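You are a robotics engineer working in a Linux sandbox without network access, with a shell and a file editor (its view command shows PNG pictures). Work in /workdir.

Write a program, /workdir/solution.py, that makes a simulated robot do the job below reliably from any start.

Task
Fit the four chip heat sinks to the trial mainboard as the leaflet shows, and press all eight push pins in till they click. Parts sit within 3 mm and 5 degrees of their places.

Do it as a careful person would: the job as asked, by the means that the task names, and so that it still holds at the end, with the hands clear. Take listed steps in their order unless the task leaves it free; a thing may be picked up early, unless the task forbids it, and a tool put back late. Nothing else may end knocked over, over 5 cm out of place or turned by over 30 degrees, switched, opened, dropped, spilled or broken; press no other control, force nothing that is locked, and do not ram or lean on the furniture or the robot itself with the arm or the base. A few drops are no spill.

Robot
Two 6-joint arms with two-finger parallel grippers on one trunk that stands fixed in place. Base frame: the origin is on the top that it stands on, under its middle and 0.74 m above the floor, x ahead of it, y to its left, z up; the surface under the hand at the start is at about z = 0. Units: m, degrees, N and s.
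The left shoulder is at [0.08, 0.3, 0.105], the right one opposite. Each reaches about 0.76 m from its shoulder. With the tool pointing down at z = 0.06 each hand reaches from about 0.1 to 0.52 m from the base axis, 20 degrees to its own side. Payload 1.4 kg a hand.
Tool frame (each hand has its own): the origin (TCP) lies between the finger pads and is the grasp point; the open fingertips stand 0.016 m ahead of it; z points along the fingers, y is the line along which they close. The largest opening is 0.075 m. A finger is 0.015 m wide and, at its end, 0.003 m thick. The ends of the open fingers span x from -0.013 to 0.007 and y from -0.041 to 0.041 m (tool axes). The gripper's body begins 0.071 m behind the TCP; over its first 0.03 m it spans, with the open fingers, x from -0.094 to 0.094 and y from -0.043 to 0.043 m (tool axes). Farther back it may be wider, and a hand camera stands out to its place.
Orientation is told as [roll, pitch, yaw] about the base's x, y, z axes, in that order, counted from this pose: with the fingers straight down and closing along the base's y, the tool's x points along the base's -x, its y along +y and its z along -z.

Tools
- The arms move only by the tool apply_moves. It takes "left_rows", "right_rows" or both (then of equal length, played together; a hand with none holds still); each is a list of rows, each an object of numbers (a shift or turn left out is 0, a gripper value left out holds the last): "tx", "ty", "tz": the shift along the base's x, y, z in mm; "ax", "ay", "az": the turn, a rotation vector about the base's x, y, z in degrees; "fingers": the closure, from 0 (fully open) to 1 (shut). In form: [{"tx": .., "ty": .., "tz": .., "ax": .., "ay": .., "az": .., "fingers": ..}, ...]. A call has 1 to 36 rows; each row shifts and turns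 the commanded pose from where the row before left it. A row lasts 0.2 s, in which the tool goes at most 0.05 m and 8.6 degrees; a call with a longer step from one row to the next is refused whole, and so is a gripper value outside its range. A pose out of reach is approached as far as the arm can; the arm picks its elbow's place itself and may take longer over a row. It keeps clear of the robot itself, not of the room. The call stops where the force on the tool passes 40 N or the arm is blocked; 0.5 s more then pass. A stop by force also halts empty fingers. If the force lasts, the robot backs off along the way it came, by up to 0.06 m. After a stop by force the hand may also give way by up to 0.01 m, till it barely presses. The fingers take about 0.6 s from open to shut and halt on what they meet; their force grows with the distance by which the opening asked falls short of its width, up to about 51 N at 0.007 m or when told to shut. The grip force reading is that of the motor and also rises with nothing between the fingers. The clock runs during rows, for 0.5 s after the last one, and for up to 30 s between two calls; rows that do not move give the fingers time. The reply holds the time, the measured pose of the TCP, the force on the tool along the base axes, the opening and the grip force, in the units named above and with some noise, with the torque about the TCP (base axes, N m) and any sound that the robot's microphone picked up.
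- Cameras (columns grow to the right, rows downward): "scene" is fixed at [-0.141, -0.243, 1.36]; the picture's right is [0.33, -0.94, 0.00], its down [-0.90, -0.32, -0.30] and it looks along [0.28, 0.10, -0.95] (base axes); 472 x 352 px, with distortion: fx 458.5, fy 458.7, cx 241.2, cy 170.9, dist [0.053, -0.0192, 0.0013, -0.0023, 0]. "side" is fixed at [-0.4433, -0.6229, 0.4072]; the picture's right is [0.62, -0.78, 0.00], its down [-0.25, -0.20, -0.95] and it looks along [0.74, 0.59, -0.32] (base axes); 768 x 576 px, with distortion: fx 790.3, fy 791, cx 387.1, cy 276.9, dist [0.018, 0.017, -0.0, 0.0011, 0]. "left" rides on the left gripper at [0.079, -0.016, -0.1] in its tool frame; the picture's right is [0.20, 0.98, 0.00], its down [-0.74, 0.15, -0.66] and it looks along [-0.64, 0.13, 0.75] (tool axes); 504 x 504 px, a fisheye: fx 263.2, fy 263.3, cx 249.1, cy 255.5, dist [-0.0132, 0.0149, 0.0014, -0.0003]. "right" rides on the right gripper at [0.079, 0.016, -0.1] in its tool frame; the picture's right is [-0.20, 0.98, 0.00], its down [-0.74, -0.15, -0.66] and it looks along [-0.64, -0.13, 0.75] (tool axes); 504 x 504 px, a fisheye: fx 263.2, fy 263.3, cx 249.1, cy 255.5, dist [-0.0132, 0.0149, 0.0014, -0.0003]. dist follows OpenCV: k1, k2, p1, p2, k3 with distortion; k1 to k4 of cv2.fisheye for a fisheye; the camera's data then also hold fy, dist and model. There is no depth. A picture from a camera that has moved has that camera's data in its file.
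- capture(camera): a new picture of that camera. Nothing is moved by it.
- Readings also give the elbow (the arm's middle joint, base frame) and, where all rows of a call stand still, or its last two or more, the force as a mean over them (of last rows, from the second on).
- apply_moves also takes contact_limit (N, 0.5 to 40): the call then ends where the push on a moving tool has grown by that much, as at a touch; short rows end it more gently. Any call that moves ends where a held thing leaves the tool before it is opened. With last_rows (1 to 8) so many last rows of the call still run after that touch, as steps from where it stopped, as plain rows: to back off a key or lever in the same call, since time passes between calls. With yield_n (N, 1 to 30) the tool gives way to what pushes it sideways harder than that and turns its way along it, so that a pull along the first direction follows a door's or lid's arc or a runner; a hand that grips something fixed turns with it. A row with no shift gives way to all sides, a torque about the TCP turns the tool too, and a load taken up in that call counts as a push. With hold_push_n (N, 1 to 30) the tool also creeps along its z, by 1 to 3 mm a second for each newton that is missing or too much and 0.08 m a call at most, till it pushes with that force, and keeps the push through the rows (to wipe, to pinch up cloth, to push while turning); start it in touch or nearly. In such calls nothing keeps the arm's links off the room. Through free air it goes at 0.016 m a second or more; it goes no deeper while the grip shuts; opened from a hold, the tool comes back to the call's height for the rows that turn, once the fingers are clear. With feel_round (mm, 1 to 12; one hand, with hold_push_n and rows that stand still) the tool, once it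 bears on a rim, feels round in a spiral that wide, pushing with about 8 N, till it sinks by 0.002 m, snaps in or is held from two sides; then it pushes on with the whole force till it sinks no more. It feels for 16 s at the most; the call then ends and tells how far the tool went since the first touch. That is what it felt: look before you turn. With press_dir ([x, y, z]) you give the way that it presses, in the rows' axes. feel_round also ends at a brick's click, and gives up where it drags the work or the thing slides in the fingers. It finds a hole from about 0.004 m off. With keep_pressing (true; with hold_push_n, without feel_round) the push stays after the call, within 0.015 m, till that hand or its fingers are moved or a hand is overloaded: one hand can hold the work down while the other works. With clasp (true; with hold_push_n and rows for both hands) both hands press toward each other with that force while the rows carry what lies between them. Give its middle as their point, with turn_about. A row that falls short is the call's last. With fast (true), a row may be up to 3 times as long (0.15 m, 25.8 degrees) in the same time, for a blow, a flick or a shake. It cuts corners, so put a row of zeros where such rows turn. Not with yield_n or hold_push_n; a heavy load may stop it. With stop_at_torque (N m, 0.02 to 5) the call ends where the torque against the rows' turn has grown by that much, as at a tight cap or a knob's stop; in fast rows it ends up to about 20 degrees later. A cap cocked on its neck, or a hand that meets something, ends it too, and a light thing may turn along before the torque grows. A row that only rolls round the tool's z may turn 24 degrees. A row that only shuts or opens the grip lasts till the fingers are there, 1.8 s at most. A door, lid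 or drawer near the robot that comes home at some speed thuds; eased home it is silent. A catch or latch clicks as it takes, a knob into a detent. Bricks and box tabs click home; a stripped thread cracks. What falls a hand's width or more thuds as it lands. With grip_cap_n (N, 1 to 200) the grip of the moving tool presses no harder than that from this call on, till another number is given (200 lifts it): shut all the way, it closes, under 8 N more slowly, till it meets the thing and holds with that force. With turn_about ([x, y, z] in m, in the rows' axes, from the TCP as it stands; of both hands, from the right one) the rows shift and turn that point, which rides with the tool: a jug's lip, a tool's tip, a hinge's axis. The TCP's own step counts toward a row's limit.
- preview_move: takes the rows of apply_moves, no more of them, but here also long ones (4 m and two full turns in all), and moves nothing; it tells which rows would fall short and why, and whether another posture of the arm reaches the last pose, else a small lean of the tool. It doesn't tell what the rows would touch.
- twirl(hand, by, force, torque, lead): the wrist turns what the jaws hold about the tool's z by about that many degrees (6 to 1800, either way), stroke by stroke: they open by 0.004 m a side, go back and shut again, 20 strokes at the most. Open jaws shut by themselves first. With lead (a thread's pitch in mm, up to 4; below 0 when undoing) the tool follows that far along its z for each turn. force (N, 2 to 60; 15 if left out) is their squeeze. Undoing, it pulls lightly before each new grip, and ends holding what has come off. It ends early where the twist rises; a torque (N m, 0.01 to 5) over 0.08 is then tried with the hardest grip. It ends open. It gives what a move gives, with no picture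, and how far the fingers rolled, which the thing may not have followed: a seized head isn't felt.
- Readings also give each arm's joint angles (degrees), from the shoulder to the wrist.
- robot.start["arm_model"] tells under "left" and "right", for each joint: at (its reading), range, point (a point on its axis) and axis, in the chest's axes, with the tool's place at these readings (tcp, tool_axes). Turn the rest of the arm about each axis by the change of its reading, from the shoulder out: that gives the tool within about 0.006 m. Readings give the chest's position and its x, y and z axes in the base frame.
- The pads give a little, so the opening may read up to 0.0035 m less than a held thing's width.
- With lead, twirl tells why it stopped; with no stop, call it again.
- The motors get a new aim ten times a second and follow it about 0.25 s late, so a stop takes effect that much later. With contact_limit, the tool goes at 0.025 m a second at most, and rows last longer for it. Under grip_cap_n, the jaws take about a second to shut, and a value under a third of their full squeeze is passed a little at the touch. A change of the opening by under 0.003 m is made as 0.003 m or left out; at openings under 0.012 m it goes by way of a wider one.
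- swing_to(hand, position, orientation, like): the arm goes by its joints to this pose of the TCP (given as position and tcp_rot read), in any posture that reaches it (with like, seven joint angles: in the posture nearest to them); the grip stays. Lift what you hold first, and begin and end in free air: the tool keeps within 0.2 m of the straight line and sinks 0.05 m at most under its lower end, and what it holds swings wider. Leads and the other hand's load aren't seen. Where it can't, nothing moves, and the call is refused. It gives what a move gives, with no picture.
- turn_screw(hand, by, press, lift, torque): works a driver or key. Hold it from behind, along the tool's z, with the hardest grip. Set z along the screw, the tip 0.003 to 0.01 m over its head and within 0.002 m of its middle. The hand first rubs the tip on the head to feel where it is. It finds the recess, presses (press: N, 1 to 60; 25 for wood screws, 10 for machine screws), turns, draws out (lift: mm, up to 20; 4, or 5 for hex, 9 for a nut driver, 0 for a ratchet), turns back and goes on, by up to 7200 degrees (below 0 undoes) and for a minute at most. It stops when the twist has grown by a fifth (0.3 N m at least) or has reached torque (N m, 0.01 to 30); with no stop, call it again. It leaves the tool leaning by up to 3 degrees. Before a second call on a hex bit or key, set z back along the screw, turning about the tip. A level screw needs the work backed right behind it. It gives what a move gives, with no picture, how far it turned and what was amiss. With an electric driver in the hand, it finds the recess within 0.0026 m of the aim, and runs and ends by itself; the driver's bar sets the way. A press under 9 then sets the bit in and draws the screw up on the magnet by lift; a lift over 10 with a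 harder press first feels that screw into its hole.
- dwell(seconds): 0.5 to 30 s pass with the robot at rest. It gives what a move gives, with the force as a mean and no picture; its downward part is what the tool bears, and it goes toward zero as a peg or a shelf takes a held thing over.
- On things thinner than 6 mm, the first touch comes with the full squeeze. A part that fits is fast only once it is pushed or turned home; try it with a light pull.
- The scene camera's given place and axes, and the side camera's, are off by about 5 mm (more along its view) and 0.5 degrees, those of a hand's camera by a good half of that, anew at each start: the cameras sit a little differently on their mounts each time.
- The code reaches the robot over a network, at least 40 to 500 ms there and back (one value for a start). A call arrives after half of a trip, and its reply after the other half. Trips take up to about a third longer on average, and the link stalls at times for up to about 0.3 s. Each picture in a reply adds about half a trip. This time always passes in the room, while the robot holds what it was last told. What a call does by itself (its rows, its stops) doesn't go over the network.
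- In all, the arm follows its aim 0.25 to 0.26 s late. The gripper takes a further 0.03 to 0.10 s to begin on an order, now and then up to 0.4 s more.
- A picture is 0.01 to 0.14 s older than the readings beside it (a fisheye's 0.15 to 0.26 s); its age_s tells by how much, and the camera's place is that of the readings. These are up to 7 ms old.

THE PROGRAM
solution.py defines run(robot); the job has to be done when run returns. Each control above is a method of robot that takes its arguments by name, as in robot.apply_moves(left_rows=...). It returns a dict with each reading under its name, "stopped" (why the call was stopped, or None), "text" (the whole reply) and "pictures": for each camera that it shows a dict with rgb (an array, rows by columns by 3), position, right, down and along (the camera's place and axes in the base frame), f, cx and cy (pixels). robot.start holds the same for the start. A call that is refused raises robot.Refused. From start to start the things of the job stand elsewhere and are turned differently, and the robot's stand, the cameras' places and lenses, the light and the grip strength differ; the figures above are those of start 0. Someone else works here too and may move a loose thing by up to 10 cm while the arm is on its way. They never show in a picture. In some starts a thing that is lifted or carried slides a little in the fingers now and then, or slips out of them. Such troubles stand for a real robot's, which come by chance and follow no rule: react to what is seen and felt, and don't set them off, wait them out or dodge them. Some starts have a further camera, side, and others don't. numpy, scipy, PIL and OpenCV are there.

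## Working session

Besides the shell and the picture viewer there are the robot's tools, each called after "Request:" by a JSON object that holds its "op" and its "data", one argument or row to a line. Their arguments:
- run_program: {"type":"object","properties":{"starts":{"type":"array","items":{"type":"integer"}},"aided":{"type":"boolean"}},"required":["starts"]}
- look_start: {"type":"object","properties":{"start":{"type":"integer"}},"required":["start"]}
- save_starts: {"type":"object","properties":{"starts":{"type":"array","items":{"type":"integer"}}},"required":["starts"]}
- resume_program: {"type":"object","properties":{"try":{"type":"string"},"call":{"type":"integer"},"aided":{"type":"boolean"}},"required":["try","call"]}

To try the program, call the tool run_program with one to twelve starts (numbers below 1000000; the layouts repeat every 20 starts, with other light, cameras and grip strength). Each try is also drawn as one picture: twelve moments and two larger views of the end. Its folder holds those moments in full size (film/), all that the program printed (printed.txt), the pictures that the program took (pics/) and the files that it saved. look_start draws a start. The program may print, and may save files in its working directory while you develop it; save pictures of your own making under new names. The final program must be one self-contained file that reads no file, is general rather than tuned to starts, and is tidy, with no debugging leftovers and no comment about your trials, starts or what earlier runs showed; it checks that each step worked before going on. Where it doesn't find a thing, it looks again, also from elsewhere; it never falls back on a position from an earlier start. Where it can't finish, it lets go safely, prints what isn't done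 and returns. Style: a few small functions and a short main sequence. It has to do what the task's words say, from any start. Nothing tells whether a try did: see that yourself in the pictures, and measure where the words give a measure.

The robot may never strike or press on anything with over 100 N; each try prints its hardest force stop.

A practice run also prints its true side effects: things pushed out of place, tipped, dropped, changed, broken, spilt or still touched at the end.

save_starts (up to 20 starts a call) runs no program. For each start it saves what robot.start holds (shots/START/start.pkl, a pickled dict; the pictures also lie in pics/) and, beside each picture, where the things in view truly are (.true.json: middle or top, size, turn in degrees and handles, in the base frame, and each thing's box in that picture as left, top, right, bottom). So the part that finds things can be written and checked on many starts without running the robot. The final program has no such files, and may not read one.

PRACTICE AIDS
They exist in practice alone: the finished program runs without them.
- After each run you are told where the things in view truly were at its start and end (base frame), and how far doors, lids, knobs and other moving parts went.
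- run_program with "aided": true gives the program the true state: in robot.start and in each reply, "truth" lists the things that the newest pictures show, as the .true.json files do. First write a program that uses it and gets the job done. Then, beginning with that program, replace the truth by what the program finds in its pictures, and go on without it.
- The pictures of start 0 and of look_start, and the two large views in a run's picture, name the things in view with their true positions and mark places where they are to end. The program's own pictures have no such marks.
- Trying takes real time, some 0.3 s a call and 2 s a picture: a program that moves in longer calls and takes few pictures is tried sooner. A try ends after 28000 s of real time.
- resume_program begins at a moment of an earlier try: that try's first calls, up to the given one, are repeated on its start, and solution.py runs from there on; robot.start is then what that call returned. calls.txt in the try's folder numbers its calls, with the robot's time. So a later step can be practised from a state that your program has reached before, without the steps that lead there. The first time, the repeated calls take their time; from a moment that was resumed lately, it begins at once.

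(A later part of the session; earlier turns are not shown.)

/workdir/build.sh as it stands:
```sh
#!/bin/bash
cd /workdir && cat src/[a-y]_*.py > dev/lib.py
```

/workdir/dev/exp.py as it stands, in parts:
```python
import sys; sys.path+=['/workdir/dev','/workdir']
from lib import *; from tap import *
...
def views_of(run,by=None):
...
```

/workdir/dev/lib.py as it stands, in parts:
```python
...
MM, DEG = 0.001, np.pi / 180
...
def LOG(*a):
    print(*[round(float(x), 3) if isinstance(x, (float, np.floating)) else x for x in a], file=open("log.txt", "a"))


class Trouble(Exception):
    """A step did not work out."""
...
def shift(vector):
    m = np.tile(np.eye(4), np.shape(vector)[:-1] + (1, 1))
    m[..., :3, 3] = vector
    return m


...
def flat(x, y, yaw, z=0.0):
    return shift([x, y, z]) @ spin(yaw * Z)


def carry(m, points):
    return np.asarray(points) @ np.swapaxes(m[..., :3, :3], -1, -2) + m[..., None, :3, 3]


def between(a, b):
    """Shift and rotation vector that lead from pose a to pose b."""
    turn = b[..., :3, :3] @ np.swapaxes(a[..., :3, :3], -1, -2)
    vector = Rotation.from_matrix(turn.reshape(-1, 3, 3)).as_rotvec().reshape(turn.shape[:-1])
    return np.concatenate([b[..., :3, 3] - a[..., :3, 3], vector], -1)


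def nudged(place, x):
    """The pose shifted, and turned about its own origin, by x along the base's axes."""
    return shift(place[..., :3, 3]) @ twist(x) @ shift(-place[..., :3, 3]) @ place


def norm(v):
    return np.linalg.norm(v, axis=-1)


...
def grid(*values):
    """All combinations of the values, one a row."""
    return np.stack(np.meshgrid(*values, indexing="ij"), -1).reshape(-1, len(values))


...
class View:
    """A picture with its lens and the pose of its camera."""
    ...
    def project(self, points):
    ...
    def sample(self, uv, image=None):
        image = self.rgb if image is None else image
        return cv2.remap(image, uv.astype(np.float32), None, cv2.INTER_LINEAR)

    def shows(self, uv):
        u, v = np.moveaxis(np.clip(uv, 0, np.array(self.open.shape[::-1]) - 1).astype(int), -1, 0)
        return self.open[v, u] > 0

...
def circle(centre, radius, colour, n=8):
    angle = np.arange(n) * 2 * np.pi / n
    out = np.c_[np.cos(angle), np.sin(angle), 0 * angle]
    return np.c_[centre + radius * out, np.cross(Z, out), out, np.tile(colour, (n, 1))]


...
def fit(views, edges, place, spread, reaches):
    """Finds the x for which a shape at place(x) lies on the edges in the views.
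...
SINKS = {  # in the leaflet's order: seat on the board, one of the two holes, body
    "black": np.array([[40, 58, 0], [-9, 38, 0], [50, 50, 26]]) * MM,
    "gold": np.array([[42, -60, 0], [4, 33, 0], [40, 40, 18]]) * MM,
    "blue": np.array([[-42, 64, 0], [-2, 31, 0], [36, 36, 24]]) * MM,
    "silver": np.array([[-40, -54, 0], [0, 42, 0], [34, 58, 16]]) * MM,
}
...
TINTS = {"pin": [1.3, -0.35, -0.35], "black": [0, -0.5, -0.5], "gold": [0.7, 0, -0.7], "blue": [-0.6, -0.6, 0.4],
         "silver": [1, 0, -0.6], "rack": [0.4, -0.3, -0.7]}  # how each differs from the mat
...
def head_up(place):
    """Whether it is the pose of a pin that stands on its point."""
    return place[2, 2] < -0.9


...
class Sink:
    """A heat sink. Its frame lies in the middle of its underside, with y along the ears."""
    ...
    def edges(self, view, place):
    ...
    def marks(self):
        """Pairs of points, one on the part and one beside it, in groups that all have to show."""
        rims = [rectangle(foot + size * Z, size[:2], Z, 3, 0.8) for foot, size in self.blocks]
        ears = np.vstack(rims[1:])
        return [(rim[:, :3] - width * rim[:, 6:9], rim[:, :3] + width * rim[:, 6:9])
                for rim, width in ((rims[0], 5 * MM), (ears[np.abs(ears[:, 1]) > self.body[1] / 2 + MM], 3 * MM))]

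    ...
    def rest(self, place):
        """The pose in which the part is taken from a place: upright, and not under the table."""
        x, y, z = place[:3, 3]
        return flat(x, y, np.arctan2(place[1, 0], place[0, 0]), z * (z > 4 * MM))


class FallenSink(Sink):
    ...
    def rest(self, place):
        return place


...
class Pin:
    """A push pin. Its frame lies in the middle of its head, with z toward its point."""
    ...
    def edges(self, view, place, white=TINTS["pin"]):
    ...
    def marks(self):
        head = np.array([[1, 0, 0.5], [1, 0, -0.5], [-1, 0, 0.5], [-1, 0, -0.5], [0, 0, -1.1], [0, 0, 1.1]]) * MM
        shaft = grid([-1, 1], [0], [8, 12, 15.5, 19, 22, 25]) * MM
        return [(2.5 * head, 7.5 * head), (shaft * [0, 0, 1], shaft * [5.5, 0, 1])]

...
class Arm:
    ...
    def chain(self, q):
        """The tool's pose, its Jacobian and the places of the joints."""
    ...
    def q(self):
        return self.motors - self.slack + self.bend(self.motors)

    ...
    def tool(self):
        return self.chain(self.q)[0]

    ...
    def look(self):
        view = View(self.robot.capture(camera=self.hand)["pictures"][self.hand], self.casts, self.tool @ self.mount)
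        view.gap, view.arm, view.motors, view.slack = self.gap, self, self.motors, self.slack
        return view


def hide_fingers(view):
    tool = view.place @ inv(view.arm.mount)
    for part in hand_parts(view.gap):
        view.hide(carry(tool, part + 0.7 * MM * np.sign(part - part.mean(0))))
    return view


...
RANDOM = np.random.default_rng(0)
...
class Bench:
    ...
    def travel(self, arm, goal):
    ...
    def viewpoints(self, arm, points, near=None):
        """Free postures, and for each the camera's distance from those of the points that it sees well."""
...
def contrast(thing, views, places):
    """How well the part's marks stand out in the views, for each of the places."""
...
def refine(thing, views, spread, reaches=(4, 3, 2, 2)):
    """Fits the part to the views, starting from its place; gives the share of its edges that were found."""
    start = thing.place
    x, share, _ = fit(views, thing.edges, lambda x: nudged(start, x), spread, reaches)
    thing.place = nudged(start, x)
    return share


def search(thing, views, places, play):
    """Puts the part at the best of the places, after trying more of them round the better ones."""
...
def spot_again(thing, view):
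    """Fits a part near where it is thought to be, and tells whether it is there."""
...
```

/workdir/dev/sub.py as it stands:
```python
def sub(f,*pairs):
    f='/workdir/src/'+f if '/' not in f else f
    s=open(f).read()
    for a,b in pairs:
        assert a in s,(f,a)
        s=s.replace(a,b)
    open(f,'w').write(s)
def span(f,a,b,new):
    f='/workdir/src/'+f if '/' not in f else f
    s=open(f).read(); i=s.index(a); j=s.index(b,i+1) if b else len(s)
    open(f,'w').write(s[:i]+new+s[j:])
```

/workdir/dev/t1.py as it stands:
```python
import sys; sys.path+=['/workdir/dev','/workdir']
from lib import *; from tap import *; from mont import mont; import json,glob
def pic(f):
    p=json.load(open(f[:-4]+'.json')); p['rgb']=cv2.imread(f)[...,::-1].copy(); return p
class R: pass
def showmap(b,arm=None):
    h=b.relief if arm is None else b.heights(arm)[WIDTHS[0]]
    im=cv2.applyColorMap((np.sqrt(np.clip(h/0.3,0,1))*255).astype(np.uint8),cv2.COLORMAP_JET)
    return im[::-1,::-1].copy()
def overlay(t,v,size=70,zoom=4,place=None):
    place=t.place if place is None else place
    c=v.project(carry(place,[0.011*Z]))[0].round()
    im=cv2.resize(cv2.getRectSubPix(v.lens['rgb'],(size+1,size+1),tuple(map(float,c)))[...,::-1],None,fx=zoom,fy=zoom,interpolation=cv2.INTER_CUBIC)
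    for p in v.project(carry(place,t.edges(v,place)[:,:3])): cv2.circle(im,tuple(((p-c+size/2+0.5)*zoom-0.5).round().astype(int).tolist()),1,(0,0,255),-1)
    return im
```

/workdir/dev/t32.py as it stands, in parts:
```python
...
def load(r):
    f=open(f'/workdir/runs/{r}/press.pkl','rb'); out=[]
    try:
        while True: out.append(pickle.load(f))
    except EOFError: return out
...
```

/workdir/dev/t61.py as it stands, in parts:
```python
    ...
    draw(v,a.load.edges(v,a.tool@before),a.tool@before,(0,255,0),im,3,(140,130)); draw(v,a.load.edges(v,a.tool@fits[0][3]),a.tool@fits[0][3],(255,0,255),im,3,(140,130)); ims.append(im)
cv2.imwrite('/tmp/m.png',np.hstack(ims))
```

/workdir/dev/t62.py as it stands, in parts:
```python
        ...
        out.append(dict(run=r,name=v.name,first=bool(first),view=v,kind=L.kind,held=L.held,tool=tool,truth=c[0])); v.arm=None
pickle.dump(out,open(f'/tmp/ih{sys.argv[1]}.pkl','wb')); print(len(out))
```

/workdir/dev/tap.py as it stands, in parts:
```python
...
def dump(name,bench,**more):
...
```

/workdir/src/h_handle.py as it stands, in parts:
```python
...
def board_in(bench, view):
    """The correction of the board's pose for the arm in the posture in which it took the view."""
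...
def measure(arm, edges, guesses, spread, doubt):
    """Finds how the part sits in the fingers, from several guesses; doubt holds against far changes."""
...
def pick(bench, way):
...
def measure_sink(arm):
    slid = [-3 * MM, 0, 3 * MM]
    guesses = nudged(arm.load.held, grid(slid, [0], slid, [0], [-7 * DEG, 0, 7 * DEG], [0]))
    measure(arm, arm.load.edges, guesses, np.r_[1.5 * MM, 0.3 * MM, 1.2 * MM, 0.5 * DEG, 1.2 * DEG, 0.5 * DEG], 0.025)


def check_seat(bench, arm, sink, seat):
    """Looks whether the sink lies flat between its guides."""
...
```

```bash
cd /workdir; cat > dev/t63.py <<'EOF'
import sys; sys.path+=['/workdir/dev','/workdir']
from exp import *
cv2.setNumThreads(1)
spread=np.r_[1.5*MM,0.3*MM,1.2*MM,0.5*DEG,1.2*DEG,0.5*DEG]; U=np.repeat([MM,DEG],3)
out=[]
for d in pickle.load(open(f'/tmp/ih{sys.argv[1]}.pkl','rb')):
    v=d.pop('view'); v.rgb=v.rgb.astype(np.float32); L=Sink(d['kind']); tool=d['tool']; slid=[-3*MM,0,3*MM]; fits=[]
    def go(g,reaches):
        x,share,_=fit([v],L.edges,lambda x:tool@nudged(g,x),spread,reaches); return share,nudged(g,x)
    for g in nudged(d['held'],grid(slid,[0],slid,[0],[-7*DEG,0,7*DEG],[0])): fits.append(go(g,(7,5,3,2,2)))
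    d['fits']=fits
    d['more']=[go(g,(4,3,2,2)) for g in nudged(d['held'],grid([-1.5*MM,0,1.5*MM],[0],[-1.5*MM,0,1.5*MM],[0],[0],[-0.5*DEG,0.5*DEG]))]
    out.append(d); v.rgb=None
pickle.dump(out,open(f'/tmp/fits{sys.argv[1]}.pkl','wb'))
EOF
time (OMP_NUM_THREADS=1 python dev/t63.py 0 & OMP_NUM_THREADS=1 python dev/t63.py 1; wait)
cat > dev/t64.py <<'EOF'
import sys; sys.path+=['/workdir/dev','/workdir']
from exp import *
spread=np.r_[1.5*MM,0.3*MM,1.2*MM,0.5*DEG,1.2*DEG,0.5*DEG]; U=np.repeat([MM,DEG],3)
D=sum((pickle.load(open(f'/tmp/fits{k}.pkl','rb')) for k in (0,1)),[])
def err(d,h):
    m=d['tool']@h@shift(SINKS[d['kind']][2]*Z/2); return (m[2,3]-d['truth']['centre'][2])/MM, np.arccos(m[2,2])/DEG-d['truth']['tilt']
def choose(d,doubt,cap,more): return max(d['fits']+d['more']*more,key=lambda f:f[0]-doubt*min(cap,norm(between(d['held'],f[1])/spread)))
for first in (True,False):
  E=[d for d in D if d['first']==first]
  for doubt,cap,more in ((0.025,4,0),(0.025,4,1),(0.025,6,0),(0.035,5,0),(0.05,4,0),(0.035,5,1),(0.05,6,1),(1,99,1)):
    e=np.array([err(d,choose(d,doubt,cap,more)[1]) for d in E]); print(first,len(E),doubt,cap,more,'z',e[:,0].mean().round(2),e[:,0].std().round(2),'tilt>3.5',(abs(e[:,1])>3.5).sum(),'z>3',(abs(e[:,0])>3).sum())
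for d in D:
    s,h=choose(d,0.025,4,0); e=err(d,h)
    if abs(e[1])>3.5 or norm(between(d['held'],h)/spread)>3.5:
        s2,h2=choose(d,0.035,5,1); print(d['name'][5:],d['first'],d['kind'],'tilt',d['truth']['tilt'],round(s,2),(between(d['held'],h)/U)[[0,2,4]].round(1),np.round(e,1),'|',round(s2,2),(between(d['held'],h2)/U)[[0,2,4]].round(1),np.round(err(d,h2),1))
EOF
python dev/t64.py
```

```text
True 206 0.025 4 0 z 0.3 0.81 tilt>3.5 6 z>3 1
True 206 0.025 4 1 z 0.24 0.74 tilt>3.5 5 z>3 1
True 206 0.025 6 0 z 0.24 0.78 tilt>3.5 3 z>3 1
True 206 0.035 5 0 z 0.25 0.78 tilt>3.5 2 z>3 1
True 206 0.05 4 0 z 0.24 0.74 tilt>3.5 2 z>3 1
True 206 0.035 5 1 z 0.19 0.74 tilt>3.5 2 z>3 1
True 206 0.05 6 1 z 0.15 0.69 tilt>3.5 2 z>3 0
True 206 1 99 1 z 0.1 0.7 tilt>3.5 2 z>3 1
False 192 0.025 4 0 z 0.56 1.05 tilt>3.5 11 z>3 9
False 192 0.025 4 1 z 0.5 1.02 tilt>3.5 11 z>3 7
False 192 0.025 6 0 z 0.55 1.04 tilt>3.5 9 z>3 9
False 192 0.035 5 0 z 0.53 1.07 tilt>3.5 9 z>3 10
False 192 0.05 4 0 z 0.51 1.08 tilt>3.5 11 z>3 11
False 192 0.035 5 1 z 0.49 1.07 tilt>3.5 9 z>3 9
False 192 0.05 6 1 z 0.56 1.15 tilt>3.5 14 z>3 14
False 192 1 99 1 z 0.55 1.11 tilt>3.5 19 z>3 11
036_start0/pics/236_left.png False black tilt 4 0.8 [-1.9  1.2  3.9] [-0.8  0.1] | 0.8 [-1.9  1.2  3.9] [-0.8  0.1]
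055_start48/pics/350_left.png False blue tilt 0 0.86 [ 0.1 -0.5 -5.1] [0.7 5.1] | 0.8 [ 0.3 -0.4 -1.4] [0.6 1.4]
060_start57/pics/350_left.png False black tilt 4 0.8 [1.9 3.6 3.1] [ 1.6 -1.3] | 0.8 [1.9 3.6 3.1] [ 1.6 -1.3]
060_start57/pics/653_left.png False gold tilt 8 0.73 [ 0.8 -2.7  3.8] [ 1.6 -4. ] | 0.73 [ 0.8 -2.7  3.8] [ 1.6 -4. ]
060_start57/pics/667_left.png False gold tilt 9 0.8 [-0.  -2.2  1.2] [ 3.3 -7.1] | 0.83 [ 0.  -2.2  1.5] [ 3.2 -7.1]
060_start57/pics/681_left.png False gold tilt 12 0.77 [ 1.8 -0.8  7.8] [ 3.  -5.1] | 0.77 [ 1.8 -0.8  7.8] [ 3.  -5.1]
060_start57/pics/696_left.png False gold tilt 12 0.7 [ 2.4  1.  12.2] [ 0.5 -0.9] | 0.7 [ 2.4  1.  12.2] [ 0.5 -0.9]
060_start57/pics/710_left.png False gold tilt 15 0.63 [ 0.3 -1.  14.5] [ 0.1 -1.2] | 0.63 [ 0.3 -1.  14.5] [ 0.1 -1.2]
060_start57/pics/1234_left.png False gold tilt 4 0.72 [ 1.2 -0.2  4.7] [ 0.2 -0.1] | 0.72 [ 1.2 -0.2  4.7] [ 0.2 -0.1]
060_start57/pics/1249_left.png False gold tilt 6 0.76 [ 1.8 -2.1  6.4] [0.8 0.2] | 0.76 [ 1.8 -2.1  6.4] [0.8 0.2]
060_start57/pics/1263_left.png False gold tilt 13 0.6 [ 2.7 -1.9 15.1] [-0.5  0.9] | 0.6 [ 2.7 -1.9 15.1] [-0.5  0.9]
062_start55/pics/246_left.png True black tilt 0 0.8 [-1.4 -3.9 -1.8] [2.9 1.4] | 0.8 [-1.4 -3.9 -1.8] [2.9 1.4]
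070_start71/pics/302_left.png True black tilt 1 0.82 [ 1.9  5.6 -0.7] [-0.5 -0.2] | 0.82 [ 1.9  5.6 -0.7] [-0.5 -0.2]
070_start86/pics/375_left.png True silver tilt 4 0.64 [ 0.2 -2.1  4.2] [0.9 0.6] | 0.66 [-0.6 -0.4  2.9] [-0.8 -0.8]
073_start66/pics/885_right.png False silver tilt 2 0.58 [ 1.2 -2.9  2.9] [2.5 0.3] | 0.49 [-0.   0.1  0. ] [ 0.6 -1.4]
073_start66/pics/952_right.png False silver tilt 4 0.53 [-1.5  3.5 -2.7] [ 1.1 -0.9] | 0.41 [ 0.3 -0.6  0.6] [ 3.2 -3.4]
074_start74/pics/408_left.png True black tilt 9 0.67 [-0.6 -1.3 -8.8] [-0.2 -0.3] | 0.56 [ 0.5  0.1 -1.7] [-1.6 -7.5]
079_start85/pics/262_left.png True black tilt 1 0.76 [ 1.2  3.3 -2.4] [1.9 1.3] | 0.78 [ 1.   3.6 -2.8] [1.7 1.7]
036_start7/pics/279_left.png False blue tilt 9 0.85 [ 0.1  0.2 -8.7] [-0.1 -0.1] | 0.85 [ 0.1  0.2 -8.7] [-0.1 -0.1]
036_start7/pics/306_left.png False blue tilt 1 0.88 [-0.1 -1.1 -5.7] [0.7 4.6] | 0.83 [ 0.1 -1.1 -2.1] [0.7 1. ]
055_start49/pics/257_left.png False black tilt 1 0.78 [-2.1 -2.9 -3.3] [2.8 2. ] | 0.73 [-0.1  0.6  0.6] [-1.2  0.2]
057_start50/pics/340_left.png True gold tilt 0 0.74 [-3.3 -3.1 -8.4] [2.5 8.4] | 0.7 [-1.  -0.4 -0.1] [-0.6  0.3]
060_start54/pics/285_left.png True black tilt 0 0.83 [-1.7 -3.7 -2.5] [3.1 2.7] | 0.83 [-1.7 -3.7 -2.5] [3.1 2.7]
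060_start54/pics/300_left.png False black tilt 3 0.79 [2.2 2.8 3.1] [-0.4  0.8] | 0.79 [2.2 2.8 3.1] [-0.4  0.8]
062_start57/pics/373_left.png True blue tilt 1 0.89 [-0.4 -0.8 -6.2] [0.6 5.4] | 0.81 [ 0.  -1.1 -1.4] [0.8 0.5]
062_start59/pics/372_left.png False silver tilt 4 0.68 [ 0.1 -0.2  0.2] [ 1.6 -3.7] | 0.7 [-0.2  0.1 -0.4] [ 1.4 -3.1]
070_start70/pics/303_left.png True gold tilt 1 0.73 [-1.8 -3.5 -6.5] [2.8 5.6] | 0.65 [ 0.3 -0.5  1. ] [-0.7  0. ]
070_start89/pics/298_left.png True blue tilt 0 0.89 [-1.3 -0.7 -5.2] [1.2 4.7] | 0.82 [-1.1 -0.8 -0.7] [1.1 0.3]
078_start75/pics/421_left.png True blue tilt 24 0.52 [-0.9 -0.5 -9.7] [  1.5 -14.7] | 0.52 [1.9 0.4 0.8] [ -0.5 -22.1]
078_start75/pics/429_left.png False blue tilt 13 0.76 [ -0.6   0.1 -11.1] [ 0.9 -2.5] | 0.76 [ -0.6   0.1 -11.1] [ 0.9 -2.5]
079_start87/pics/396_right.png True blue tilt 0 0.7 [-9.   3.1 -2.9] [0.7 2.9] | 0.7 [-9.   3.1 -2.9] [0.7 2.9]
082_start109/pics/294_left.png True gold tilt 0 0.77 [-0.7 -4.3 -6.4] [2.1 6.5] | 0.69 [ 0.8 -1.7 -0.2] [-0.8  0.3]
082_start109/pics/303_left.png False gold tilt 6 0.71 [0.  0.7 0.3] [ 1.1 -5.5] | 0.69 [ 0.3 -0.2 -0. ] [ 1.9 -5.3]
082_start109/pics/315_left.png False gold tilt 6 0.77 [-0.1  0.7  0.6] [ 2.6 -5.9] | 0.77 [-0.1  0.7  0.6] [ 2.6 -5.9]
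082_start109/pics/324_left.png False gold tilt 6 0.75 [-0.2  0.9 -0.1] [ 2.5 -5.3] | 0.75 [-0.3  0.5 -0.5] [ 2.9 -5. ]
082_start109/pics/334_left.png False gold tilt 6 0.75 [0.  0.2 0.2] [ 2.6 -5.6] | 0.75 [0.  0.2 0.2] [ 2.6 -5.6]
082_start109/pics/350_left.png False gold tilt 5 0.71 [ 0.1  0.  -0.1] [ 3.7 -4.2] | 0.71 [ 0.1  0.  -0.1] [ 3.7 -4.2]
real	2m24.939s
user	4m21.633s
sys	0m0.666s
```

```bash
cd /workdir; cat > dev/t65.py <<'EOF'
import sys; sys.path+=['/workdir/dev','/workdir']
from exp import *
from t1 import pic
casts=[]; ims=[]
for f in sorted(glob.glob('runs/081_start107/pics/*_right.png')):
    v=View(pic(f),casts)
    if int(f.split('/')[-1][:3])<490: continue
    best=[]
    for k in range(6):
        t=Sink('blue',flat(0.163,0.207,(58-90)*DEG)); 
        search(t,[v],nudged(t.place,RANDOM.normal(0,[8*MM,8*MM,6*MM,2*DEG,2*DEG,6*DEG],(3000,6))),t.play)
        s=refine(t,[v],np.r_[[5*MM]*3,[2*DEG]*3],(7,5,3,2,2)); best.append((s,contrast(t,[v],t.place[None])[0],t.place))
    s,c,t.place=max(best,key=lambda b:b[0]); p=t.place
    parts=[]
    for on,off in t.marks():
        a,b=(v.sample(v.project(carry(p[None],x))) for x in (on,off)); parts.append(np.tanh(3*(a-b)@TINTS['blue']/((a+b).mean(-1)/2+20))[0])
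    print(f[-13:],round(s,2),round(c,2),p[:3,3]/MM,[x.mean().round(2) for x in parts],parts[1].round(1),spot_again(t,v))
    im=cv2.resize(cv2.imread(f)[110:250,160:340],None,fx=3,fy=3,interpolation=cv2.INTER_CUBIC)
    for u in v.project(carry(p,t.edges(v,p)[:,:3])): cv2.circle(im,tuple(((u-(160,110)+0.5)*3).round().astype(int).tolist()),2,(0,255,255),-1)
    ims.append(im)
cv2.imwrite('/tmp/m.png',np.hstack(ims[:3]))
EOF
python dev/t65.py
```

```text
498_right.png 0.44 0.29 [159.67 218.74   7.92] [np.float64(0.35), np.float64(0.24)] [-0.2  0.6  0.8  0.4 -0.6 -0.7  0.8  0.8  0.8 -1.  -0.  -0.   0.5  0.7  0.9 -0.6  1.   0.4] False
521_right.png 0.72 0.0 [158.47 218.46   8.7 ] [np.float64(0.34), np.float64(-0.07)] [-0.5  0.5  0.8  0.4 -0.5 -0.6  0.8  0.8  0.7  0.9 -0.4 -0.4 -0.8 -0.8 -0.7 -0.4 -0.6 -0.5] False
541_right.png 0.42 0.36 [161.79 214.98   5.45] [np.float64(0.37), np.float64(0.35)] [ 0.1  0.3 -0.5  0.5  0.5  0.5  0.8  1.   0.6 -0.8  0.4  0.4  0.5  0.4  0.4 -0.3  1.   0.4] False
561_right.png 0.55 0.4 [159.08 217.86   8.72] [np.float64(0.43), np.float64(0.36)] [-0.3  0.7  0.8  0.7 -0.  -0.4  0.8  0.8  0.8  0.4 -0.1 -0.2  1.   1.   0.9 -0.6 -0.6  1. ] True
581_right.png 0.79 0.0 [157.08 219.48   8.91] [np.float64(0.4), np.float64(-0.11)] [-0.2  0.7  0.8  0.4 -0.4 -0.3  0.8  0.8  0.7 -0.1 -0.4 -0.2 -0.9 -0.9 -0.9 -0.5 -0.3 -0.7] False
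601_right.png 0.73 0.08 [158.4  218.71   8.52] [np.float64(0.34), np.float64(0.02)] [ 0.1  0.8  0.8  0.4 -0.3 -0.4  0.8  0.8  0.8  0.9 -0.5 -0.3 -0.7 -0.7 -0.6 -0.5 -0.7 -0.4] False
624_right.png 0.76 0.0 [157.93 219.74   9.24] [np.float64(0.34), np.float64(-0.09)] [-0.3  0.5  0.8  0.3 -0.6 -0.6  0.8  0.8  0.7  0.2 -0.2 -0.1 -0.9 -0.9 -0.9 -0.4 -0.3 -0.6] False
```

View /tmp/m.png

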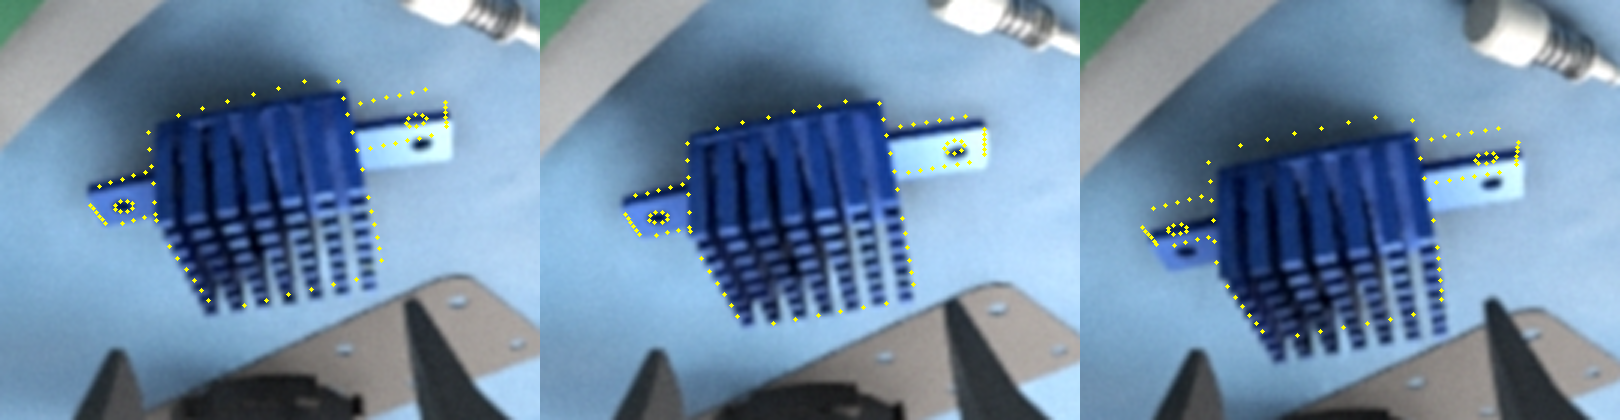

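```bash
cd /workdir; cat > dev/t66.py <<'EOF'
import sys; sys.path+=['/workdir/dev','/workdir']
from exp import *
import os
cv2.setNumThreads(1)
def both(thing,view):
    expected, play, fits = thing.place, thing.play * [1, 1, 0.2, 0.3, 0.3, 1], []
    search(thing, [view], nudged(expected, RANDOM.normal(0, play * [1, 1, 1, 1, 1, 0.5], (1500, 6))), play)
    for thing.place in (thing.place, expected):
        share = refine(thing, [view], thing.play * [1, 1, 0.3, 0.2, 0.2, 1], (5, 3, 2, 2))
        fits.append((share, contrast(thing, [view], thing.place[None])[0], thing.place))
    return fits
runs=sorted(os.path.dirname(f) for f in glob.glob('runs/0[5-8]*/rec.pkl'))[int(sys.argv[1])::2]; out=[]
for r in runs:
    try: vs=list(views_of(r,'look_at'))
    except Exception as e: continue
    for v in vs:
        t=v.r['thing']
        if v.r['by'][0]!='look_at' or t is None or head_up(t.place): continue
        hide_fingers(v); t=Pin(t.place) if t.kind=='pin' else Sink(t.kind,t.place); p=t.place
        d=dict(name=v.name,kind=t.kind,place=p,pos=both(t,v),neg=[],truth=[x for x in v.r['truth'] or [] if ('pin' if t.kind=='pin' else 'sink') in x['name'] and norm(np.array(x['centre'][:2])-p[:2,3])<0.03])
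        for k in range(1 if t.kind=='pin' else 3):
            a=RANDOM.uniform(0,6.3); q=nudged(p,np.r_[RANDOM.uniform(0.018,0.05)*np.array([np.cos(a),np.sin(a)]),0,0,0,0]); t.place=q
            if v.shows(v.project(q[None,:3,3]))[0]: d['neg'].append(both(t,v))
        out.append(d)
pickle.dump(out,open(f'/tmp/spot{sys.argv[1]}.pkl','wb')); print(len(out))
EOF
time (OMP_NUM_THREADS=1 python dev/t66.py 0 & OMP_NUM_THREADS=1 python dev/t66.py 1; wait)
cat > dev/t67.py <<'EOF'
import sys; sys.path+=['/workdir/dev','/workdir']
from exp import *
D=sum((pickle.load(open(f'/tmp/spot{k}.pkl','rb')) for k in (0,1)),[])
for pin in (False,True):
    E=[d for d in D if (d['kind']=='pin')==pin]; key=lambda f:f[0]*(0.3+f[1])
    P=np.array([max(d['pos'],key=key)[:2] for d in E]); 
    N=np.array([f[:2] for d in E for n in d['neg'] for f in n if norm((f[2]-d['place'])[:2,3])>0.008])
    print('pin' if pin else 'sink',len(P),len(N)); print(' pos share',np.percentile(P[:,0],[0,1,3,10,50]),'score',np.percentile(P[:,1],[0,1,3,10,50]))
    print(' neg share',np.percentile(N[:,0],[50,90,97,99,100]),'score',np.percentile(N[:,1],[50,90,97,99,100]))
    print(' neg top',N[np.argsort(-N[:,0])[:8]].tolist().__repr__()[:0],np.round(N[np.argsort(-N[:,0])[:10]],2).tolist())
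    for d in E:
        f=max(d['pos'],key=key); g=max(d['pos'],key=lambda f:f[0]**2*(0.3+f[1]))
        if not(f[0]>0.45 and key(f)>0.25) or (f is not g and norm((f[2]-g[2])[:3,3])>0.001): print('  ',d['name'][5:],d['kind'],[np.round(x[:2],2).tolist() for x in d['pos']],[(x[2]-d['place'])[:3,3]/MM for x in d['pos']],len(d['truth']))
EOF
python dev/t67.py
```

```text
372
412
sink 233 1290
 pos share [0.   0.01 0.56 0.73 0.85] score [0.   0.02 0.39 0.47 0.67]
 neg share [0.15 0.28 0.34 0.39 0.56] score [0.01 0.26 0.37 0.51 0.67]
 neg top  [[0.56, 0.53], [0.46, 0.39], [0.42, 0.48], [0.41, 0.67], [0.41, 0.29], [0.4, 0.35], [0.4, 0.29], [0.4, 0.56], [0.4, 0.23], [0.4, 0.39]]
   060_start54/pics/251_left.png black [[0.0, 0.0], [0.0, 0.0]] [array([-1.77, -0.9 ,  0.4 ]), array([0., 0., 0.])] 0
   070_start72/pics/267_right.png gold [[0.0, 0.0], [0.0, 0.0]] [array([-3.04,  0.71,  0.2 ]), array([0., 0., 0.])] 0
   074_start75/pics/766_left.png blue [[0.41, 0.52], [0.41, 0.53]] [array([-0.27, -0.51, -0.11]), array([-0.29, -0.49, -0.11])] 1
   078_start75/pics/412_left.png blue [[0.36, 0.47], [0.39, 0.5]] [array([ 3.  , -1.73,  0.81]), array([ 2.26, -1.14,  1.24])] 1
   079_start87/pics/384_right.png blue [[0.43, 0.41], [0.72, 0.0]] [array([ 8.71, -4.19, -1.34]), array([-0.14,  0.87, -0.39])] 1
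   060_start55/pics/317_left.png gold [[0.03, 0.03], [0.01, 0.0]] [array([1.09, 0.46, 0.36]), array([-0.98,  2.3 , -0.1 ])] 0
   075_start80/pics/350_left.png blue [[0.0, 0.02], [0.0, 0.0]] [array([-7.  , -0.37, -0.98]), array([0., 0., 0.])] 0
pin 551 936
 pos share [0.   0.   0.5  0.85 0.97] score [0.   0.02 0.16 0.37 0.78]
 neg share [0.   0.27 0.38 0.48 0.65] score [0.01 0.1  0.33 0.47 0.68]
 neg top  [[0.65, 0.22], [0.59, 0.44], [0.55, 0.6], [0.52, 0.15], [0.52, 0.5], [0.52, 0.41], [0.52, 0.49], [0.5, 0.25], [0.5, 0.0], [0.48, 0.37]]
   063_start60/pics/751_right.png pin [[0.0, 0.03], [0.0, 0.0]] [array([7.71, 4.3 , 0.15]), array([0., 0., 0.])] 0
   065_start63/pics/210_left.png pin [[0.34, 0.01], [0.0, 0.0]] [array([5.21, 8.11, 1.8 ]), array([0., 0., 0.])] 0
   069_start69/pics/512_left.png pin [[0.27, 0.0], [0.27, 0.0]] [array([-0.66,  3.51, -0.03]), array([ 0.71,  0.42, -0.12])] 1
   075_start79/pics/820_right.png pin [[0.0, 0.03], [0.0, 0.0]] [array([-9.13, -1.88, -0.31]), array([0., 0., 0.])] 0
   076_start77/pics/1080_left.png pin [[0.0, 0.05], [0.0, 0.0]] [array([ 7.2 ,  1.09, -0.45]), array([0., 0., 0.])] 1
   076_start77/pics/1320_right.png pin [[0.0, 0.06], [0.03, 0.0]] [array([ 0.71, -1.09,  0.54]), array([ 0.16,  0.3 , -0.01])] 1
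   079_start93/pics/463_right.png pin [[0.0, 0.05], [0.0, 0.0]] [array([ 1.59, -6.83,  0.95]), array([0., 0., 0.])] 0
   079_start95/pics/909_right.png pin [[0.27, 0.0], [0.25, 0.0]] [array([ -4.52, -10.1 ,   0.79]), array([-0.45, -0.34, -0.  ])] 1
   079_start95/pics/971_right.png pin [[0.15, 0.03], [0.0, 0.0]] [array([ -1.42, -13.78,   0.08]), array([0., 0., 0.])] 1
   057_start53/pics/506_left.png pin [[0.0, 0.02], [0.0, 0.0]] [array([ 1.01,  4.44, -0.64]), array([0., 0., 0.])] 0
   060_start55/pics/1226_right.png pin [[0.36, 0.38], [0.0, 0.0]] [array([ 4.62, 11.7 , -0.96]), array([0., 0., 0.])] 1
   063_start59/pics/439_right.png pin [[0.0, 0.04], [0.0, 0.0]] [array([ 7.26, -7.36,  0.55]), array([0., 0., 0.])] 0
   063_start59/pics/917_left.png pin [[0.0, 0.03], [0.0, 0.0]] [array([ 2.67, -8.94, -0.1 ]), array([0., 0., 0.])] 1
   063_start61/pics/650_left.png pin [[0.85, 0.68], [0.91, 0.61]] [array([-2.8 ,  0.42, -1.97]), array([-1.27,  0.52, -0.53])] 1
   067_start69/pics/820_right.png pin [[0.16, 0.02], [0.18, 0.02]] [array([-8.35,  2.05, -0.45]), array([1.99, 1.51, 0.26])] 0
   070_start86/pics/599_left.png pin [[0.0, 0.05], [0.0, 0.0]] [array([ 0.41,  6.42, -0.18]), array([0., 0., 0.])] 0
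   070_start86/pics/809_left.png pin [[0.91, 0.77], [0.97, 0.71]] [array([-0.8 , -2.15, -0.92]), array([-0.42, -0.95, -0.26])] 1
   082_start106/pics/440_left.png pin [[0.0, 0.03], [0.0, 0.0]] [array([ 1.25,  9.48, -0.31]), array([0., 0., 0.])] 0
real	0m46.896s
user	1m28.080s
sys	0m0.677s
```

```bash
cd /workdir; cat > dev/t67.py <<'EOF'
import sys; sys.path+=['/workdir/dev','/workdir']
from exp import *
D=sum((pickle.load(open(f'/tmp/spot{k}.pkl','rb')) for k in (0,1)),[])
old=lambda f:f[0]*(0.3+f[1]); new=lambda f:f[0]+0.35*f[1]
oko=lambda f:f[0]>0.45 and old(f)>0.25; okn=lambda f:f[0]>0.45 and new(f)>0.62
for d in D:
    f=max(d['pos'],key=old); g=max(d['pos'],key=new)
    if oko(f)!=okn(g) or (f is not g and oko(f) and norm((f[2]-g[2])[:3,3])>0.001): print('  ',d['name'][5:],d['kind'],oko(f),okn(g),[np.round(x[:2],2).tolist() for x in d['pos']],[(x[2]-d['place'])[:3,3]/MM for x in d['pos']],len(d['truth']))
for pin in (0,1):
  N=[(d,n) for d in D for n in d['neg'] if (d['kind']=='pin')==pin]
  for k,ok in ((old,oko),(new,okn)): print(pin,len(N),sum(ok(max(n,key=k)) and norm((max(n,key=k)[2]-d['place'])[:2,3])>0.008 for d,n in N))
EOF
python dev/t67.py
```

```text
   079_start87/pics/384_right.png blue False True [[0.43, 0.41], [0.72, 0.0]] [array([ 8.71, -4.19, -1.34]), array([-0.14,  0.87, -0.39])] 1
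   057_start53/pics/197_left.png pin True True [[0.92, 0.41], [0.96, 0.34]] [array([-1.03, -0.98, -1.85]), array([-0.38, -0.77, -0.13])] 1
   063_start59/pics/944_left.png pin True False [[0.45, 0.35], [0.0, 0.0]] [array([  9.19, -12.22,   0.81]), array([0., 0., 0.])] 1
   063_start61/pics/650_left.png pin True True [[0.85, 0.68], [0.91, 0.61]] [array([-2.8 ,  0.42, -1.97]), array([-1.27,  0.52, -0.53])] 1
   070_start86/pics/809_left.png pin True True [[0.91, 0.77], [0.97, 0.71]] [array([-0.8 , -2.15, -0.92]), array([-0.42, -0.95, -0.26])] 1
0 692 2
0 692 1
1 471 9
1 471 6
```

```bash
cd /workdir; sed -n '/^def spot_again/,/^def board_in/p;/^def measure(/,/^def go_up/p;/^def look_at/,/^def let_go/p;/^def measure_sink/,/^def check_seat/p' src/h_handle.py
```

```text
def spot_again(thing, view):
    """Fits a part near where it is thought to be, and tells whether it is there."""
    expected, play, fits = thing.place, thing.play * [1, 1, 0.2, 0.3, 0.3, 1], []
    search(thing, [view], nudged(expected, RANDOM.normal(0, play * [1, 1, 1, 1, 1, 0.5], (1500, 6))), play)
    for thing.place in (thing.place, expected):
        share = refine(thing, [view], thing.play * [1, 1, 0.3, 0.2, 0.2, 1], (5, 3, 2, 2))
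        fits.append((share, contrast(thing, [view], thing.place[None])[0], thing.place))
    share, score, thing.place = max(fits, key=lambda found: found[0] * (0.3 + found[1]))
    LOG("  spot", share, score, between(expected, thing.place) / np.repeat([MM, DEG], 3))
    return share > 0.45 and share * (0.3 + score) > 0.25


def board_in(bench, view):
def measure(arm, edges, guesses, spread, doubt):
    """Finds how the part sits in the fingers, from several guesses; doubt holds against far changes."""
    view, tool, before, fits = hide_fingers(arm.look()), arm.tool, arm.load.held, []
    for guess in guesses:
        x, share, _ = fit([view], edges, lambda x: tool @ nudged(guess, x), spread, (7, 5, 3, 2, 2))
        change = norm(between(before, nudged(guess, x)) / spread)
        fits.append((share - doubt * min(change, 4), share, nudged(guess, x)))
    _, share, held = max(fits, key=lambda found: found[0])
    LOG("  in hand", share, between(before, held) / np.repeat([MM, DEG], 3))
    if share < 0.45:
        raise Trouble(f"the {arm.load.kind} part is not seen well in the fingers")
    arm.load.held = held


def go_up(arm, above):
def look_at(bench, arm, thing, above):
    """Ends in the posture above the part, and tells whether the part is there; looks from aside if a wall hides it."""
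    points, stop = thing.place[:3, 3] + grid([-5, 5], [-5, 5], [0]) * MM, above
    if bench.hidden(points, arm.chain(above)[0] @ arm.mount).any():
        q, distance = bench.viewpoints(arm, points, above)
        stop = np.vstack([q, above])[np.r_[norm(q - above) + 5 * distance.max(1), 9].argmin()]
    bench.travel(arm, stop)
    view = hide_fingers(arm.look())
    if (stop != above).any():
        bench.travel(arm, above)
    if head_up(thing.place):
        thing.place = board_in(bench, view) @ thing.place
    return head_up(thing.place) or spot_again(thing, view)


def pick(bench, way):
    _, thing, arm, grasp, gap, above = way
    LOG("pick", thing.kind, arm.hand, np.abs(thing.grasps()[0] - grasp).sum((1, 2)).argmin(), way.mark, thing.place[:3, 3] / MM)
    bench.park(bench.other(arm))
    arm.grip(gap)
    there = look_at(bench, arm, thing, above)
    bench.things.remove(thing)
    bench.last_place = thing.place[:3, 3]
    if not there:
        raise Trouble(f"the {thing.kind} part is no longer where it was")
    place = thing.rest(thing.place)
    bench.failed.append(place @ grasp)
    if thing.kind == "pin" and inv(grasp)[0, 3] > 2 * MM:  # the fingers come down beside a wall and slide up to it
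        arm.glide(shift(8 * MM * Z) @ place @ grasp)
        grasp = grasp @ shift((inv(grasp)[0, 3] - 1.5 * MM) * X)
    if come_down(arm, shift((thing.kind != "pin") * MM * Z) @ place @ grasp, 8 * MM) > 3.5 * MM:
        raise Trouble(f"the fingers do not get down round the {thing.kind} part")
    arm.grip(0)
    arm.load, thing.held = thing, inv(arm.tool) @ place
    thing.held[1, 3] = inv(grasp)[1, 3]
    go_up(arm, above)
    LOG("  held", arm.gap, thing.held[:3, 3] / MM)
    check_hold(arm)
    bench.failed.pop()


def let_go(bench, arm, above, opening=RELEASE):
def measure_sink(arm):
    slid = [-3 * MM, 0, 3 * MM]
    guesses = nudged(arm.load.held, grid(slid, [0], slid, [0], [-7 * DEG, 0, 7 * DEG], [0]))
    measure(arm, arm.load.edges, guesses, np.r_[1.5 * MM, 0.3 * MM, 1.2 * MM, 0.5 * DEG, 1.2 * DEG, 0.5 * DEG], 0.025)


def check_seat(bench, arm, sink, seat):
```

```bash
cd /workdir; cat > /tmp/e.py <<'EOF'
import sys; sys.path.insert(0,'dev')
from sub import *
sub('h_handle.py',
('''    share, score, thing.place = max(fits, key=lambda found: found[0] * (0.3 + found[1]))
    LOG("  spot", share, score, between(expected, thing.place) / np.repeat([MM, DEG], 3))
    return share > 0.45 and share * (0.3 + score) > 0.25
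''','''    share, score, place = max(fits, key=lambda found: found[0] + 0.35 * found[1])
    LOG("  spot", share, score, between(expected, place) / np.repeat([MM, DEG], 3))
    there = share > 0.45 and share + 0.35 * score > 0.62
    thing.place = place if there else expected
    return there
'''),
('doubt * min(change, 4)','doubt * min(change, 5)'),
('''    there = look_at(bench, arm, thing, above)
    bench.things.remove(thing)
    bench.last_place = thing.place[:3, 3]
    if not there:
        raise Trouble(f"the {thing.kind} part is no longer where it was")
    place = thing.rest(thing.place)
    bench.failed.append(place @ grasp)
''','''    there = look_at(bench, arm, thing, above)
    place, bench.last_place = thing.rest(thing.place), thing.place[:3, 3]
    bench.things.remove(thing)
    bench.failed.append(place @ grasp)
    if not there:
        raise Trouble(f"the {thing.kind} part is no longer where it was")
'''))
span('h_handle.py','def look_at(','def pick(','''def outlooks(bench, arm, thing, above):
    """Two postures from which to look at the part; the first is the one above it, unless a wall hides it there."""
    points = thing.place[:3, 3] + grid([-5, 5], [-5, 5], [0]) * MM
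    q, distance = bench.viewpoints(arm, points, above)
    hidden = bench.hidden(points, arm.chain(above)[0] @ arm.mount).any()
    q, costs = np.vstack([q, above]), np.r_[norm(q - above) + 5 * distance.max(1), 9 * hidden]
    eyes = (arm.chain(q)[0] @ arm.mount)[:, :3, 3]
    return q[costs.argmin()], q[(costs + 9 * (norm(eyes - eyes[costs.argmin()]) < 0.04)).argmin()]


def look_at(bench, arm, thing, above):
    """Tells whether the part is where it was; if so, the arm ends in the posture above it."""
    for stop in outlooks(bench, arm, thing, above):
        bench.travel(arm, stop)
        view = hide_fingers(arm.look())
        if head_up(thing.place):
            thing.place = board_in(bench, view) @ thing.place
        if head_up(thing.place) or spot_again(thing, view):
            if (stop != above).any():
                bench.travel(arm, above)
            return True
    return False


''')
span('h_handle.py','def measure_sink(','def check_seat(','''def measure_sink(arm):
    spread, slid = np.r_[1.5 * MM, 0.3 * MM, 1.2 * MM, 0.5 * DEG, 1.2 * DEG, 0.5 * DEG], [-3 * MM, 0, 3 * MM]
    far, near = grid(slid, [0], slid, [0], [-7 * DEG, 0, 7 * DEG], [0]), RANDOM.normal(0, 0.7 * spread, (20, 6))
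    measure(arm, arm.load.edges, nudged(arm.load.held, np.vstack([far, near])), spread, 0.035)


''')
EOF
python /tmp/e.py; ./build.sh
sed -e 's/^    for g in nudged(d\[.held.\],grid(slid.*$//' -e "s/d\['more'\]=.*/d['more']=[go(g,(7,5,3,2,2)) for g in nudged(d['held'],RANDOM.normal(0,0.7*spread,(20,6)))]/" -e "s#/tmp/fits#/tmp/fitsb#" dev/t63.py > dev/t68.py
(OMP_NUM_THREADS=1 python dev/t68.py 0 & OMP_NUM_THREADS=1 python dev/t68.py 1; wait)
sed -e "s/^def err/for d,e in zip(D,sum((pickle.load(open(f'\/tmp\/fitsb{k}.pkl','rb')) for k in (0,1)),[])): d['more']=e['more']\ndef err/" dev/t64.py > dev/t69.py; python dev/t69.py | awk 'NR<=16 || /True/'
```

```text
True 206 0.025 4 0 z 0.3 0.81 tilt>3.5 6 z>3 1
True 206 0.025 4 1 z 0.24 0.74 tilt>3.5 5 z>3 1
True 206 0.025 6 0 z 0.24 0.78 tilt>3.5 3 z>3 1
True 206 0.035 5 0 z 0.25 0.78 tilt>3.5 2 z>3 1
True 206 0.05 4 0 z 0.24 0.74 tilt>3.5 2 z>3 1
True 206 0.035 5 1 z 0.2 0.68 tilt>3.5 2 z>3 1
True 206 0.05 6 1 z 0.17 0.68 tilt>3.5 2 z>3 0
True 206 1 99 1 z 0.13 0.74 tilt>3.5 2 z>3 1
False 192 0.025 4 0 z 0.56 1.05 tilt>3.5 11 z>3 9
False 192 0.025 4 1 z 0.53 1.02 tilt>3.5 11 z>3 7
False 192 0.025 6 0 z 0.55 1.04 tilt>3.5 9 z>3 9
False 192 0.035 5 0 z 0.53 1.07 tilt>3.5 9 z>3 10
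False 192 0.05 4 0 z 0.51 1.08 tilt>3.5 11 z>3 11
False 192 0.035 5 1 z 0.53 1.03 tilt>3.5 11 z>3 7
False 192 0.05 6 1 z 0.53 1.12 tilt>3.5 14 z>3 10
False 192 1 99 1 z 0.55 1.11 tilt>3.5 18 z>3 12
062_start55/pics/246_left.png True black tilt 0 0.8 [-1.4 -3.9 -1.8] [2.9 1.4] | 0.73 [ 0.2 -0.8  0.5] [-0.6  0.9]
070_start71/pics/302_left.png True black tilt 1 0.82 [ 1.9  5.6 -0.7] [-0.5 -0.2] | 0.82 [ 1.9  5.6 -0.7] [-0.5 -0.2]
070_start86/pics/375_left.png True silver tilt 4 0.64 [ 0.2 -2.1  4.2] [0.9 0.6] | 0.63 [-0.2 -1.2  3.5] [ 0.1 -0.1]
074_start74/pics/408_left.png True black tilt 9 0.67 [-0.6 -1.3 -8.8] [-0.2 -0.3] | 0.67 [-0.6 -1.3 -8.8] [-0.2 -0.3]
079_start85/pics/262_left.png True black tilt 1 0.76 [ 1.2  3.3 -2.4] [1.9 1.3] | 0.76 [ 1.2  3.3 -2.4] [1.9 1.3]
057_start50/pics/340_left.png True gold tilt 0 0.74 [-3.3 -3.1 -8.4] [2.5 8.4] | 0.74 [-0.9 -0.3  0.2] [-0.8  0.3]
060_start54/pics/285_left.png True black tilt 0 0.83 [-1.7 -3.7 -2.5] [3.1 2.7] | 0.83 [-1.7 -3.7 -2.5] [3.1 2.7]
062_start57/pics/373_left.png True blue tilt 1 0.89 [-0.4 -0.8 -6.2] [0.6 5.4] | 0.81 [ 0.  -1.1 -1.4] [0.8 0.5]
070_start70/pics/303_left.png True gold tilt 1 0.73 [-1.8 -3.5 -6.5] [2.8 5.6] | 0.69 [-1.6  0.9 -2.5] [-1.4  1.6]
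070_start89/pics/298_left.png True blue tilt 0 0.89 [-1.3 -0.7 -5.2] [1.2 4.7] | 0.83 [-1.  -1.  -1.2] [1.4 0.8]
078_start75/pics/421_left.png True blue tilt 24 0.52 [-0.9 -0.5 -9.7] [  1.5 -14.7] | 0.41 [-0.2 -0.9 -0.2] [  1.7 -23.7]
079_start87/pics/396_right.png True blue tilt 0 0.7 [-9.   3.1 -2.9] [0.7 2.9] | 0.7 [-9.   3.1 -2.9] [0.7 2.9]
082_start109/pics/294_left.png True gold tilt 0 0.77 [-0.7 -4.3 -6.4] [2.1 6.5] | 0.77 [-0.7 -4.3 -6.4] [2.1 6.5]
```

```bash
cd /workdir; sed -e 's/go(g,(7,5,3,2,2))/go(g,(4,3,2,2))/' -e "s/d\['more'\]=.*/d['more']=[go(g,(4,3,2,2)) for g in nudged(d['held'],RANDOM.normal(0,spread,(30,6)))]/" -e "s#/tmp/fits#/tmp/fitsc#" dev/t63.py > dev/t68.py
(OMP_NUM_THREADS=1 python dev/t68.py 0 & OMP_NUM_THREADS=1 python dev/t68.py 1; wait)
sed -e "s/^def err/for d,e in zip(D,sum((pickle.load(open(f'\/tmp\/fitsc{k}.pkl','rb')) for k in (0,1)),[])): d['more']=e['more']; d['fits']=e['fits']\ndef err/" dev/t64.py > dev/t69.py; python dev/t69.py | awk 'NR<=16 || /True/'
```

```text
True 206 0.025 4 0 z 0.31 0.84 tilt>3.5 6 z>3 2
True 206 0.025 4 1 z 0.25 0.76 tilt>3.5 5 z>3 2
True 206 0.025 6 0 z 0.23 0.73 tilt>3.5 3 z>3 0
True 206 0.035 5 0 z 0.23 0.73 tilt>3.5 3 z>3 0
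True 206 0.05 4 0 z 0.16 0.66 tilt>3.5 3 z>3 0
True 206 0.035 5 1 z 0.17 0.66 tilt>3.5 2 z>3 0
True 206 0.05 6 1 z 0.15 0.67 tilt>3.5 2 z>3 0
True 206 1 99 1 z 0.18 0.74 tilt>3.5 2 z>3 2
False 192 0.025 4 0 z 0.58 1.08 tilt>3.5 8 z>3 9
False 192 0.025 4 1 z 0.52 1.06 tilt>3.5 9 z>3 9
False 192 0.025 6 0 z 0.58 1.07 tilt>3.5 8 z>3 9
False 192 0.035 5 0 z 0.6 1.09 tilt>3.5 8 z>3 12
False 192 0.05 4 0 z 0.57 1.13 tilt>3.5 9 z>3 14
False 192 0.035 5 1 z 0.55 1.08 tilt>3.5 8 z>3 11
False 192 0.05 6 1 z 0.6 1.16 tilt>3.5 14 z>3 13
False 192 1 99 1 z 0.57 1.13 tilt>3.5 16 z>3 11
057_start51/pics/205_left.png True black tilt 1 0.87 [-2.2 -4.4 -4.4] [4.3 2.8] | 0.79 [ 0.1 -0.3  0. ] [-0.3  0.1]
062_start55/pics/246_left.png True black tilt 0 0.76 [-1.7 -3.4 -2.2] [2.6 1.8] | 0.73 [ 0.2 -0.7  0.6] [-0.7  1. ]
070_start71/pics/302_left.png True black tilt 1 0.82 [ 1.9  5.6 -0.6] [-0.5 -0.3] | 0.82 [ 1.9  5.6 -0.6] [-0.5 -0.3]
070_start86/pics/375_left.png True silver tilt 4 0.64 [ 0.1 -1.8  4. ] [0.7 0.4] | 0.61 [ 0.1 -1.   2.9] [-0.2 -0.8]
074_start74/pics/408_left.png True black tilt 9 0.7 [ 0.  -2.  -3.3] [ 0.6 -5.9] | 0.7 [ 0.  -2.  -3.3] [ 0.6 -5.9]
079_start85/pics/262_left.png True black tilt 1 0.76 [ 1.2  3.2 -2.6] [2.  1.5] | 0.76 [ 1.2  3.2 -2.6] [2.  1.5]
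060_start54/pics/285_left.png True black tilt 0 0.81 [-1.9 -3.4 -2.8] [2.8 3. ] | 0.73 [ 0.  -0.4  0.8] [-0.6  0.6]
062_start57/pics/373_left.png True blue tilt 1 0.89 [-0.4 -0.8 -6.4] [0.7 5.6] | 0.81 [ 0.  -1.  -0.7] [ 0.7 -0.1]
063_start60/pics/373_left.png True black tilt 0 0.8 [-2.5 -3.8 -3.6] [4.  3.4] | 0.73 [-0.4 -0.1  0.1] [-0.2  0.7]
063_start62/pics/230_left.png True black tilt 0 0.87 [-2.2 -3.6 -3.4] [2.9 3.2] | 0.75 [ 0.1 -0.  -0. ] [-1.2  0.2]
070_start70/pics/303_left.png True gold tilt 1 0.71 [-1.6 -3.7 -6.2] [2.9 5.4] | 0.67 [-0.1 -1.  -0.2] [-0.1 -0.4]
070_start89/pics/266_left.png True gold tilt 1 0.71 [-2.  -1.8 -5.3] [-0.3  4.3] | 0.62 [-0.7 -0.5 -0.4] [-1.9 -0.3]
078_start75/pics/421_left.png True blue tilt 24 0.54 [-1.  -0.3 -9.7] [  1.3 -14.6] | 0.54 [-1.  -0.3 -9.7] [  1.3 -14.6]
079_start87/pics/396_right.png True blue tilt 0 0.68 [-9.   3.1 -2.9] [0.7 2.8] | 0.68 [-9.   3.1 -2.9] [0.7 2.8]
082_start109/pics/294_left.png True gold tilt 0 0.77 [-0.8 -4.  -6.4] [1.8 6.5] | 0.73 [ 0.6 -1.3 -1. ] [-1.2  1.6]
```

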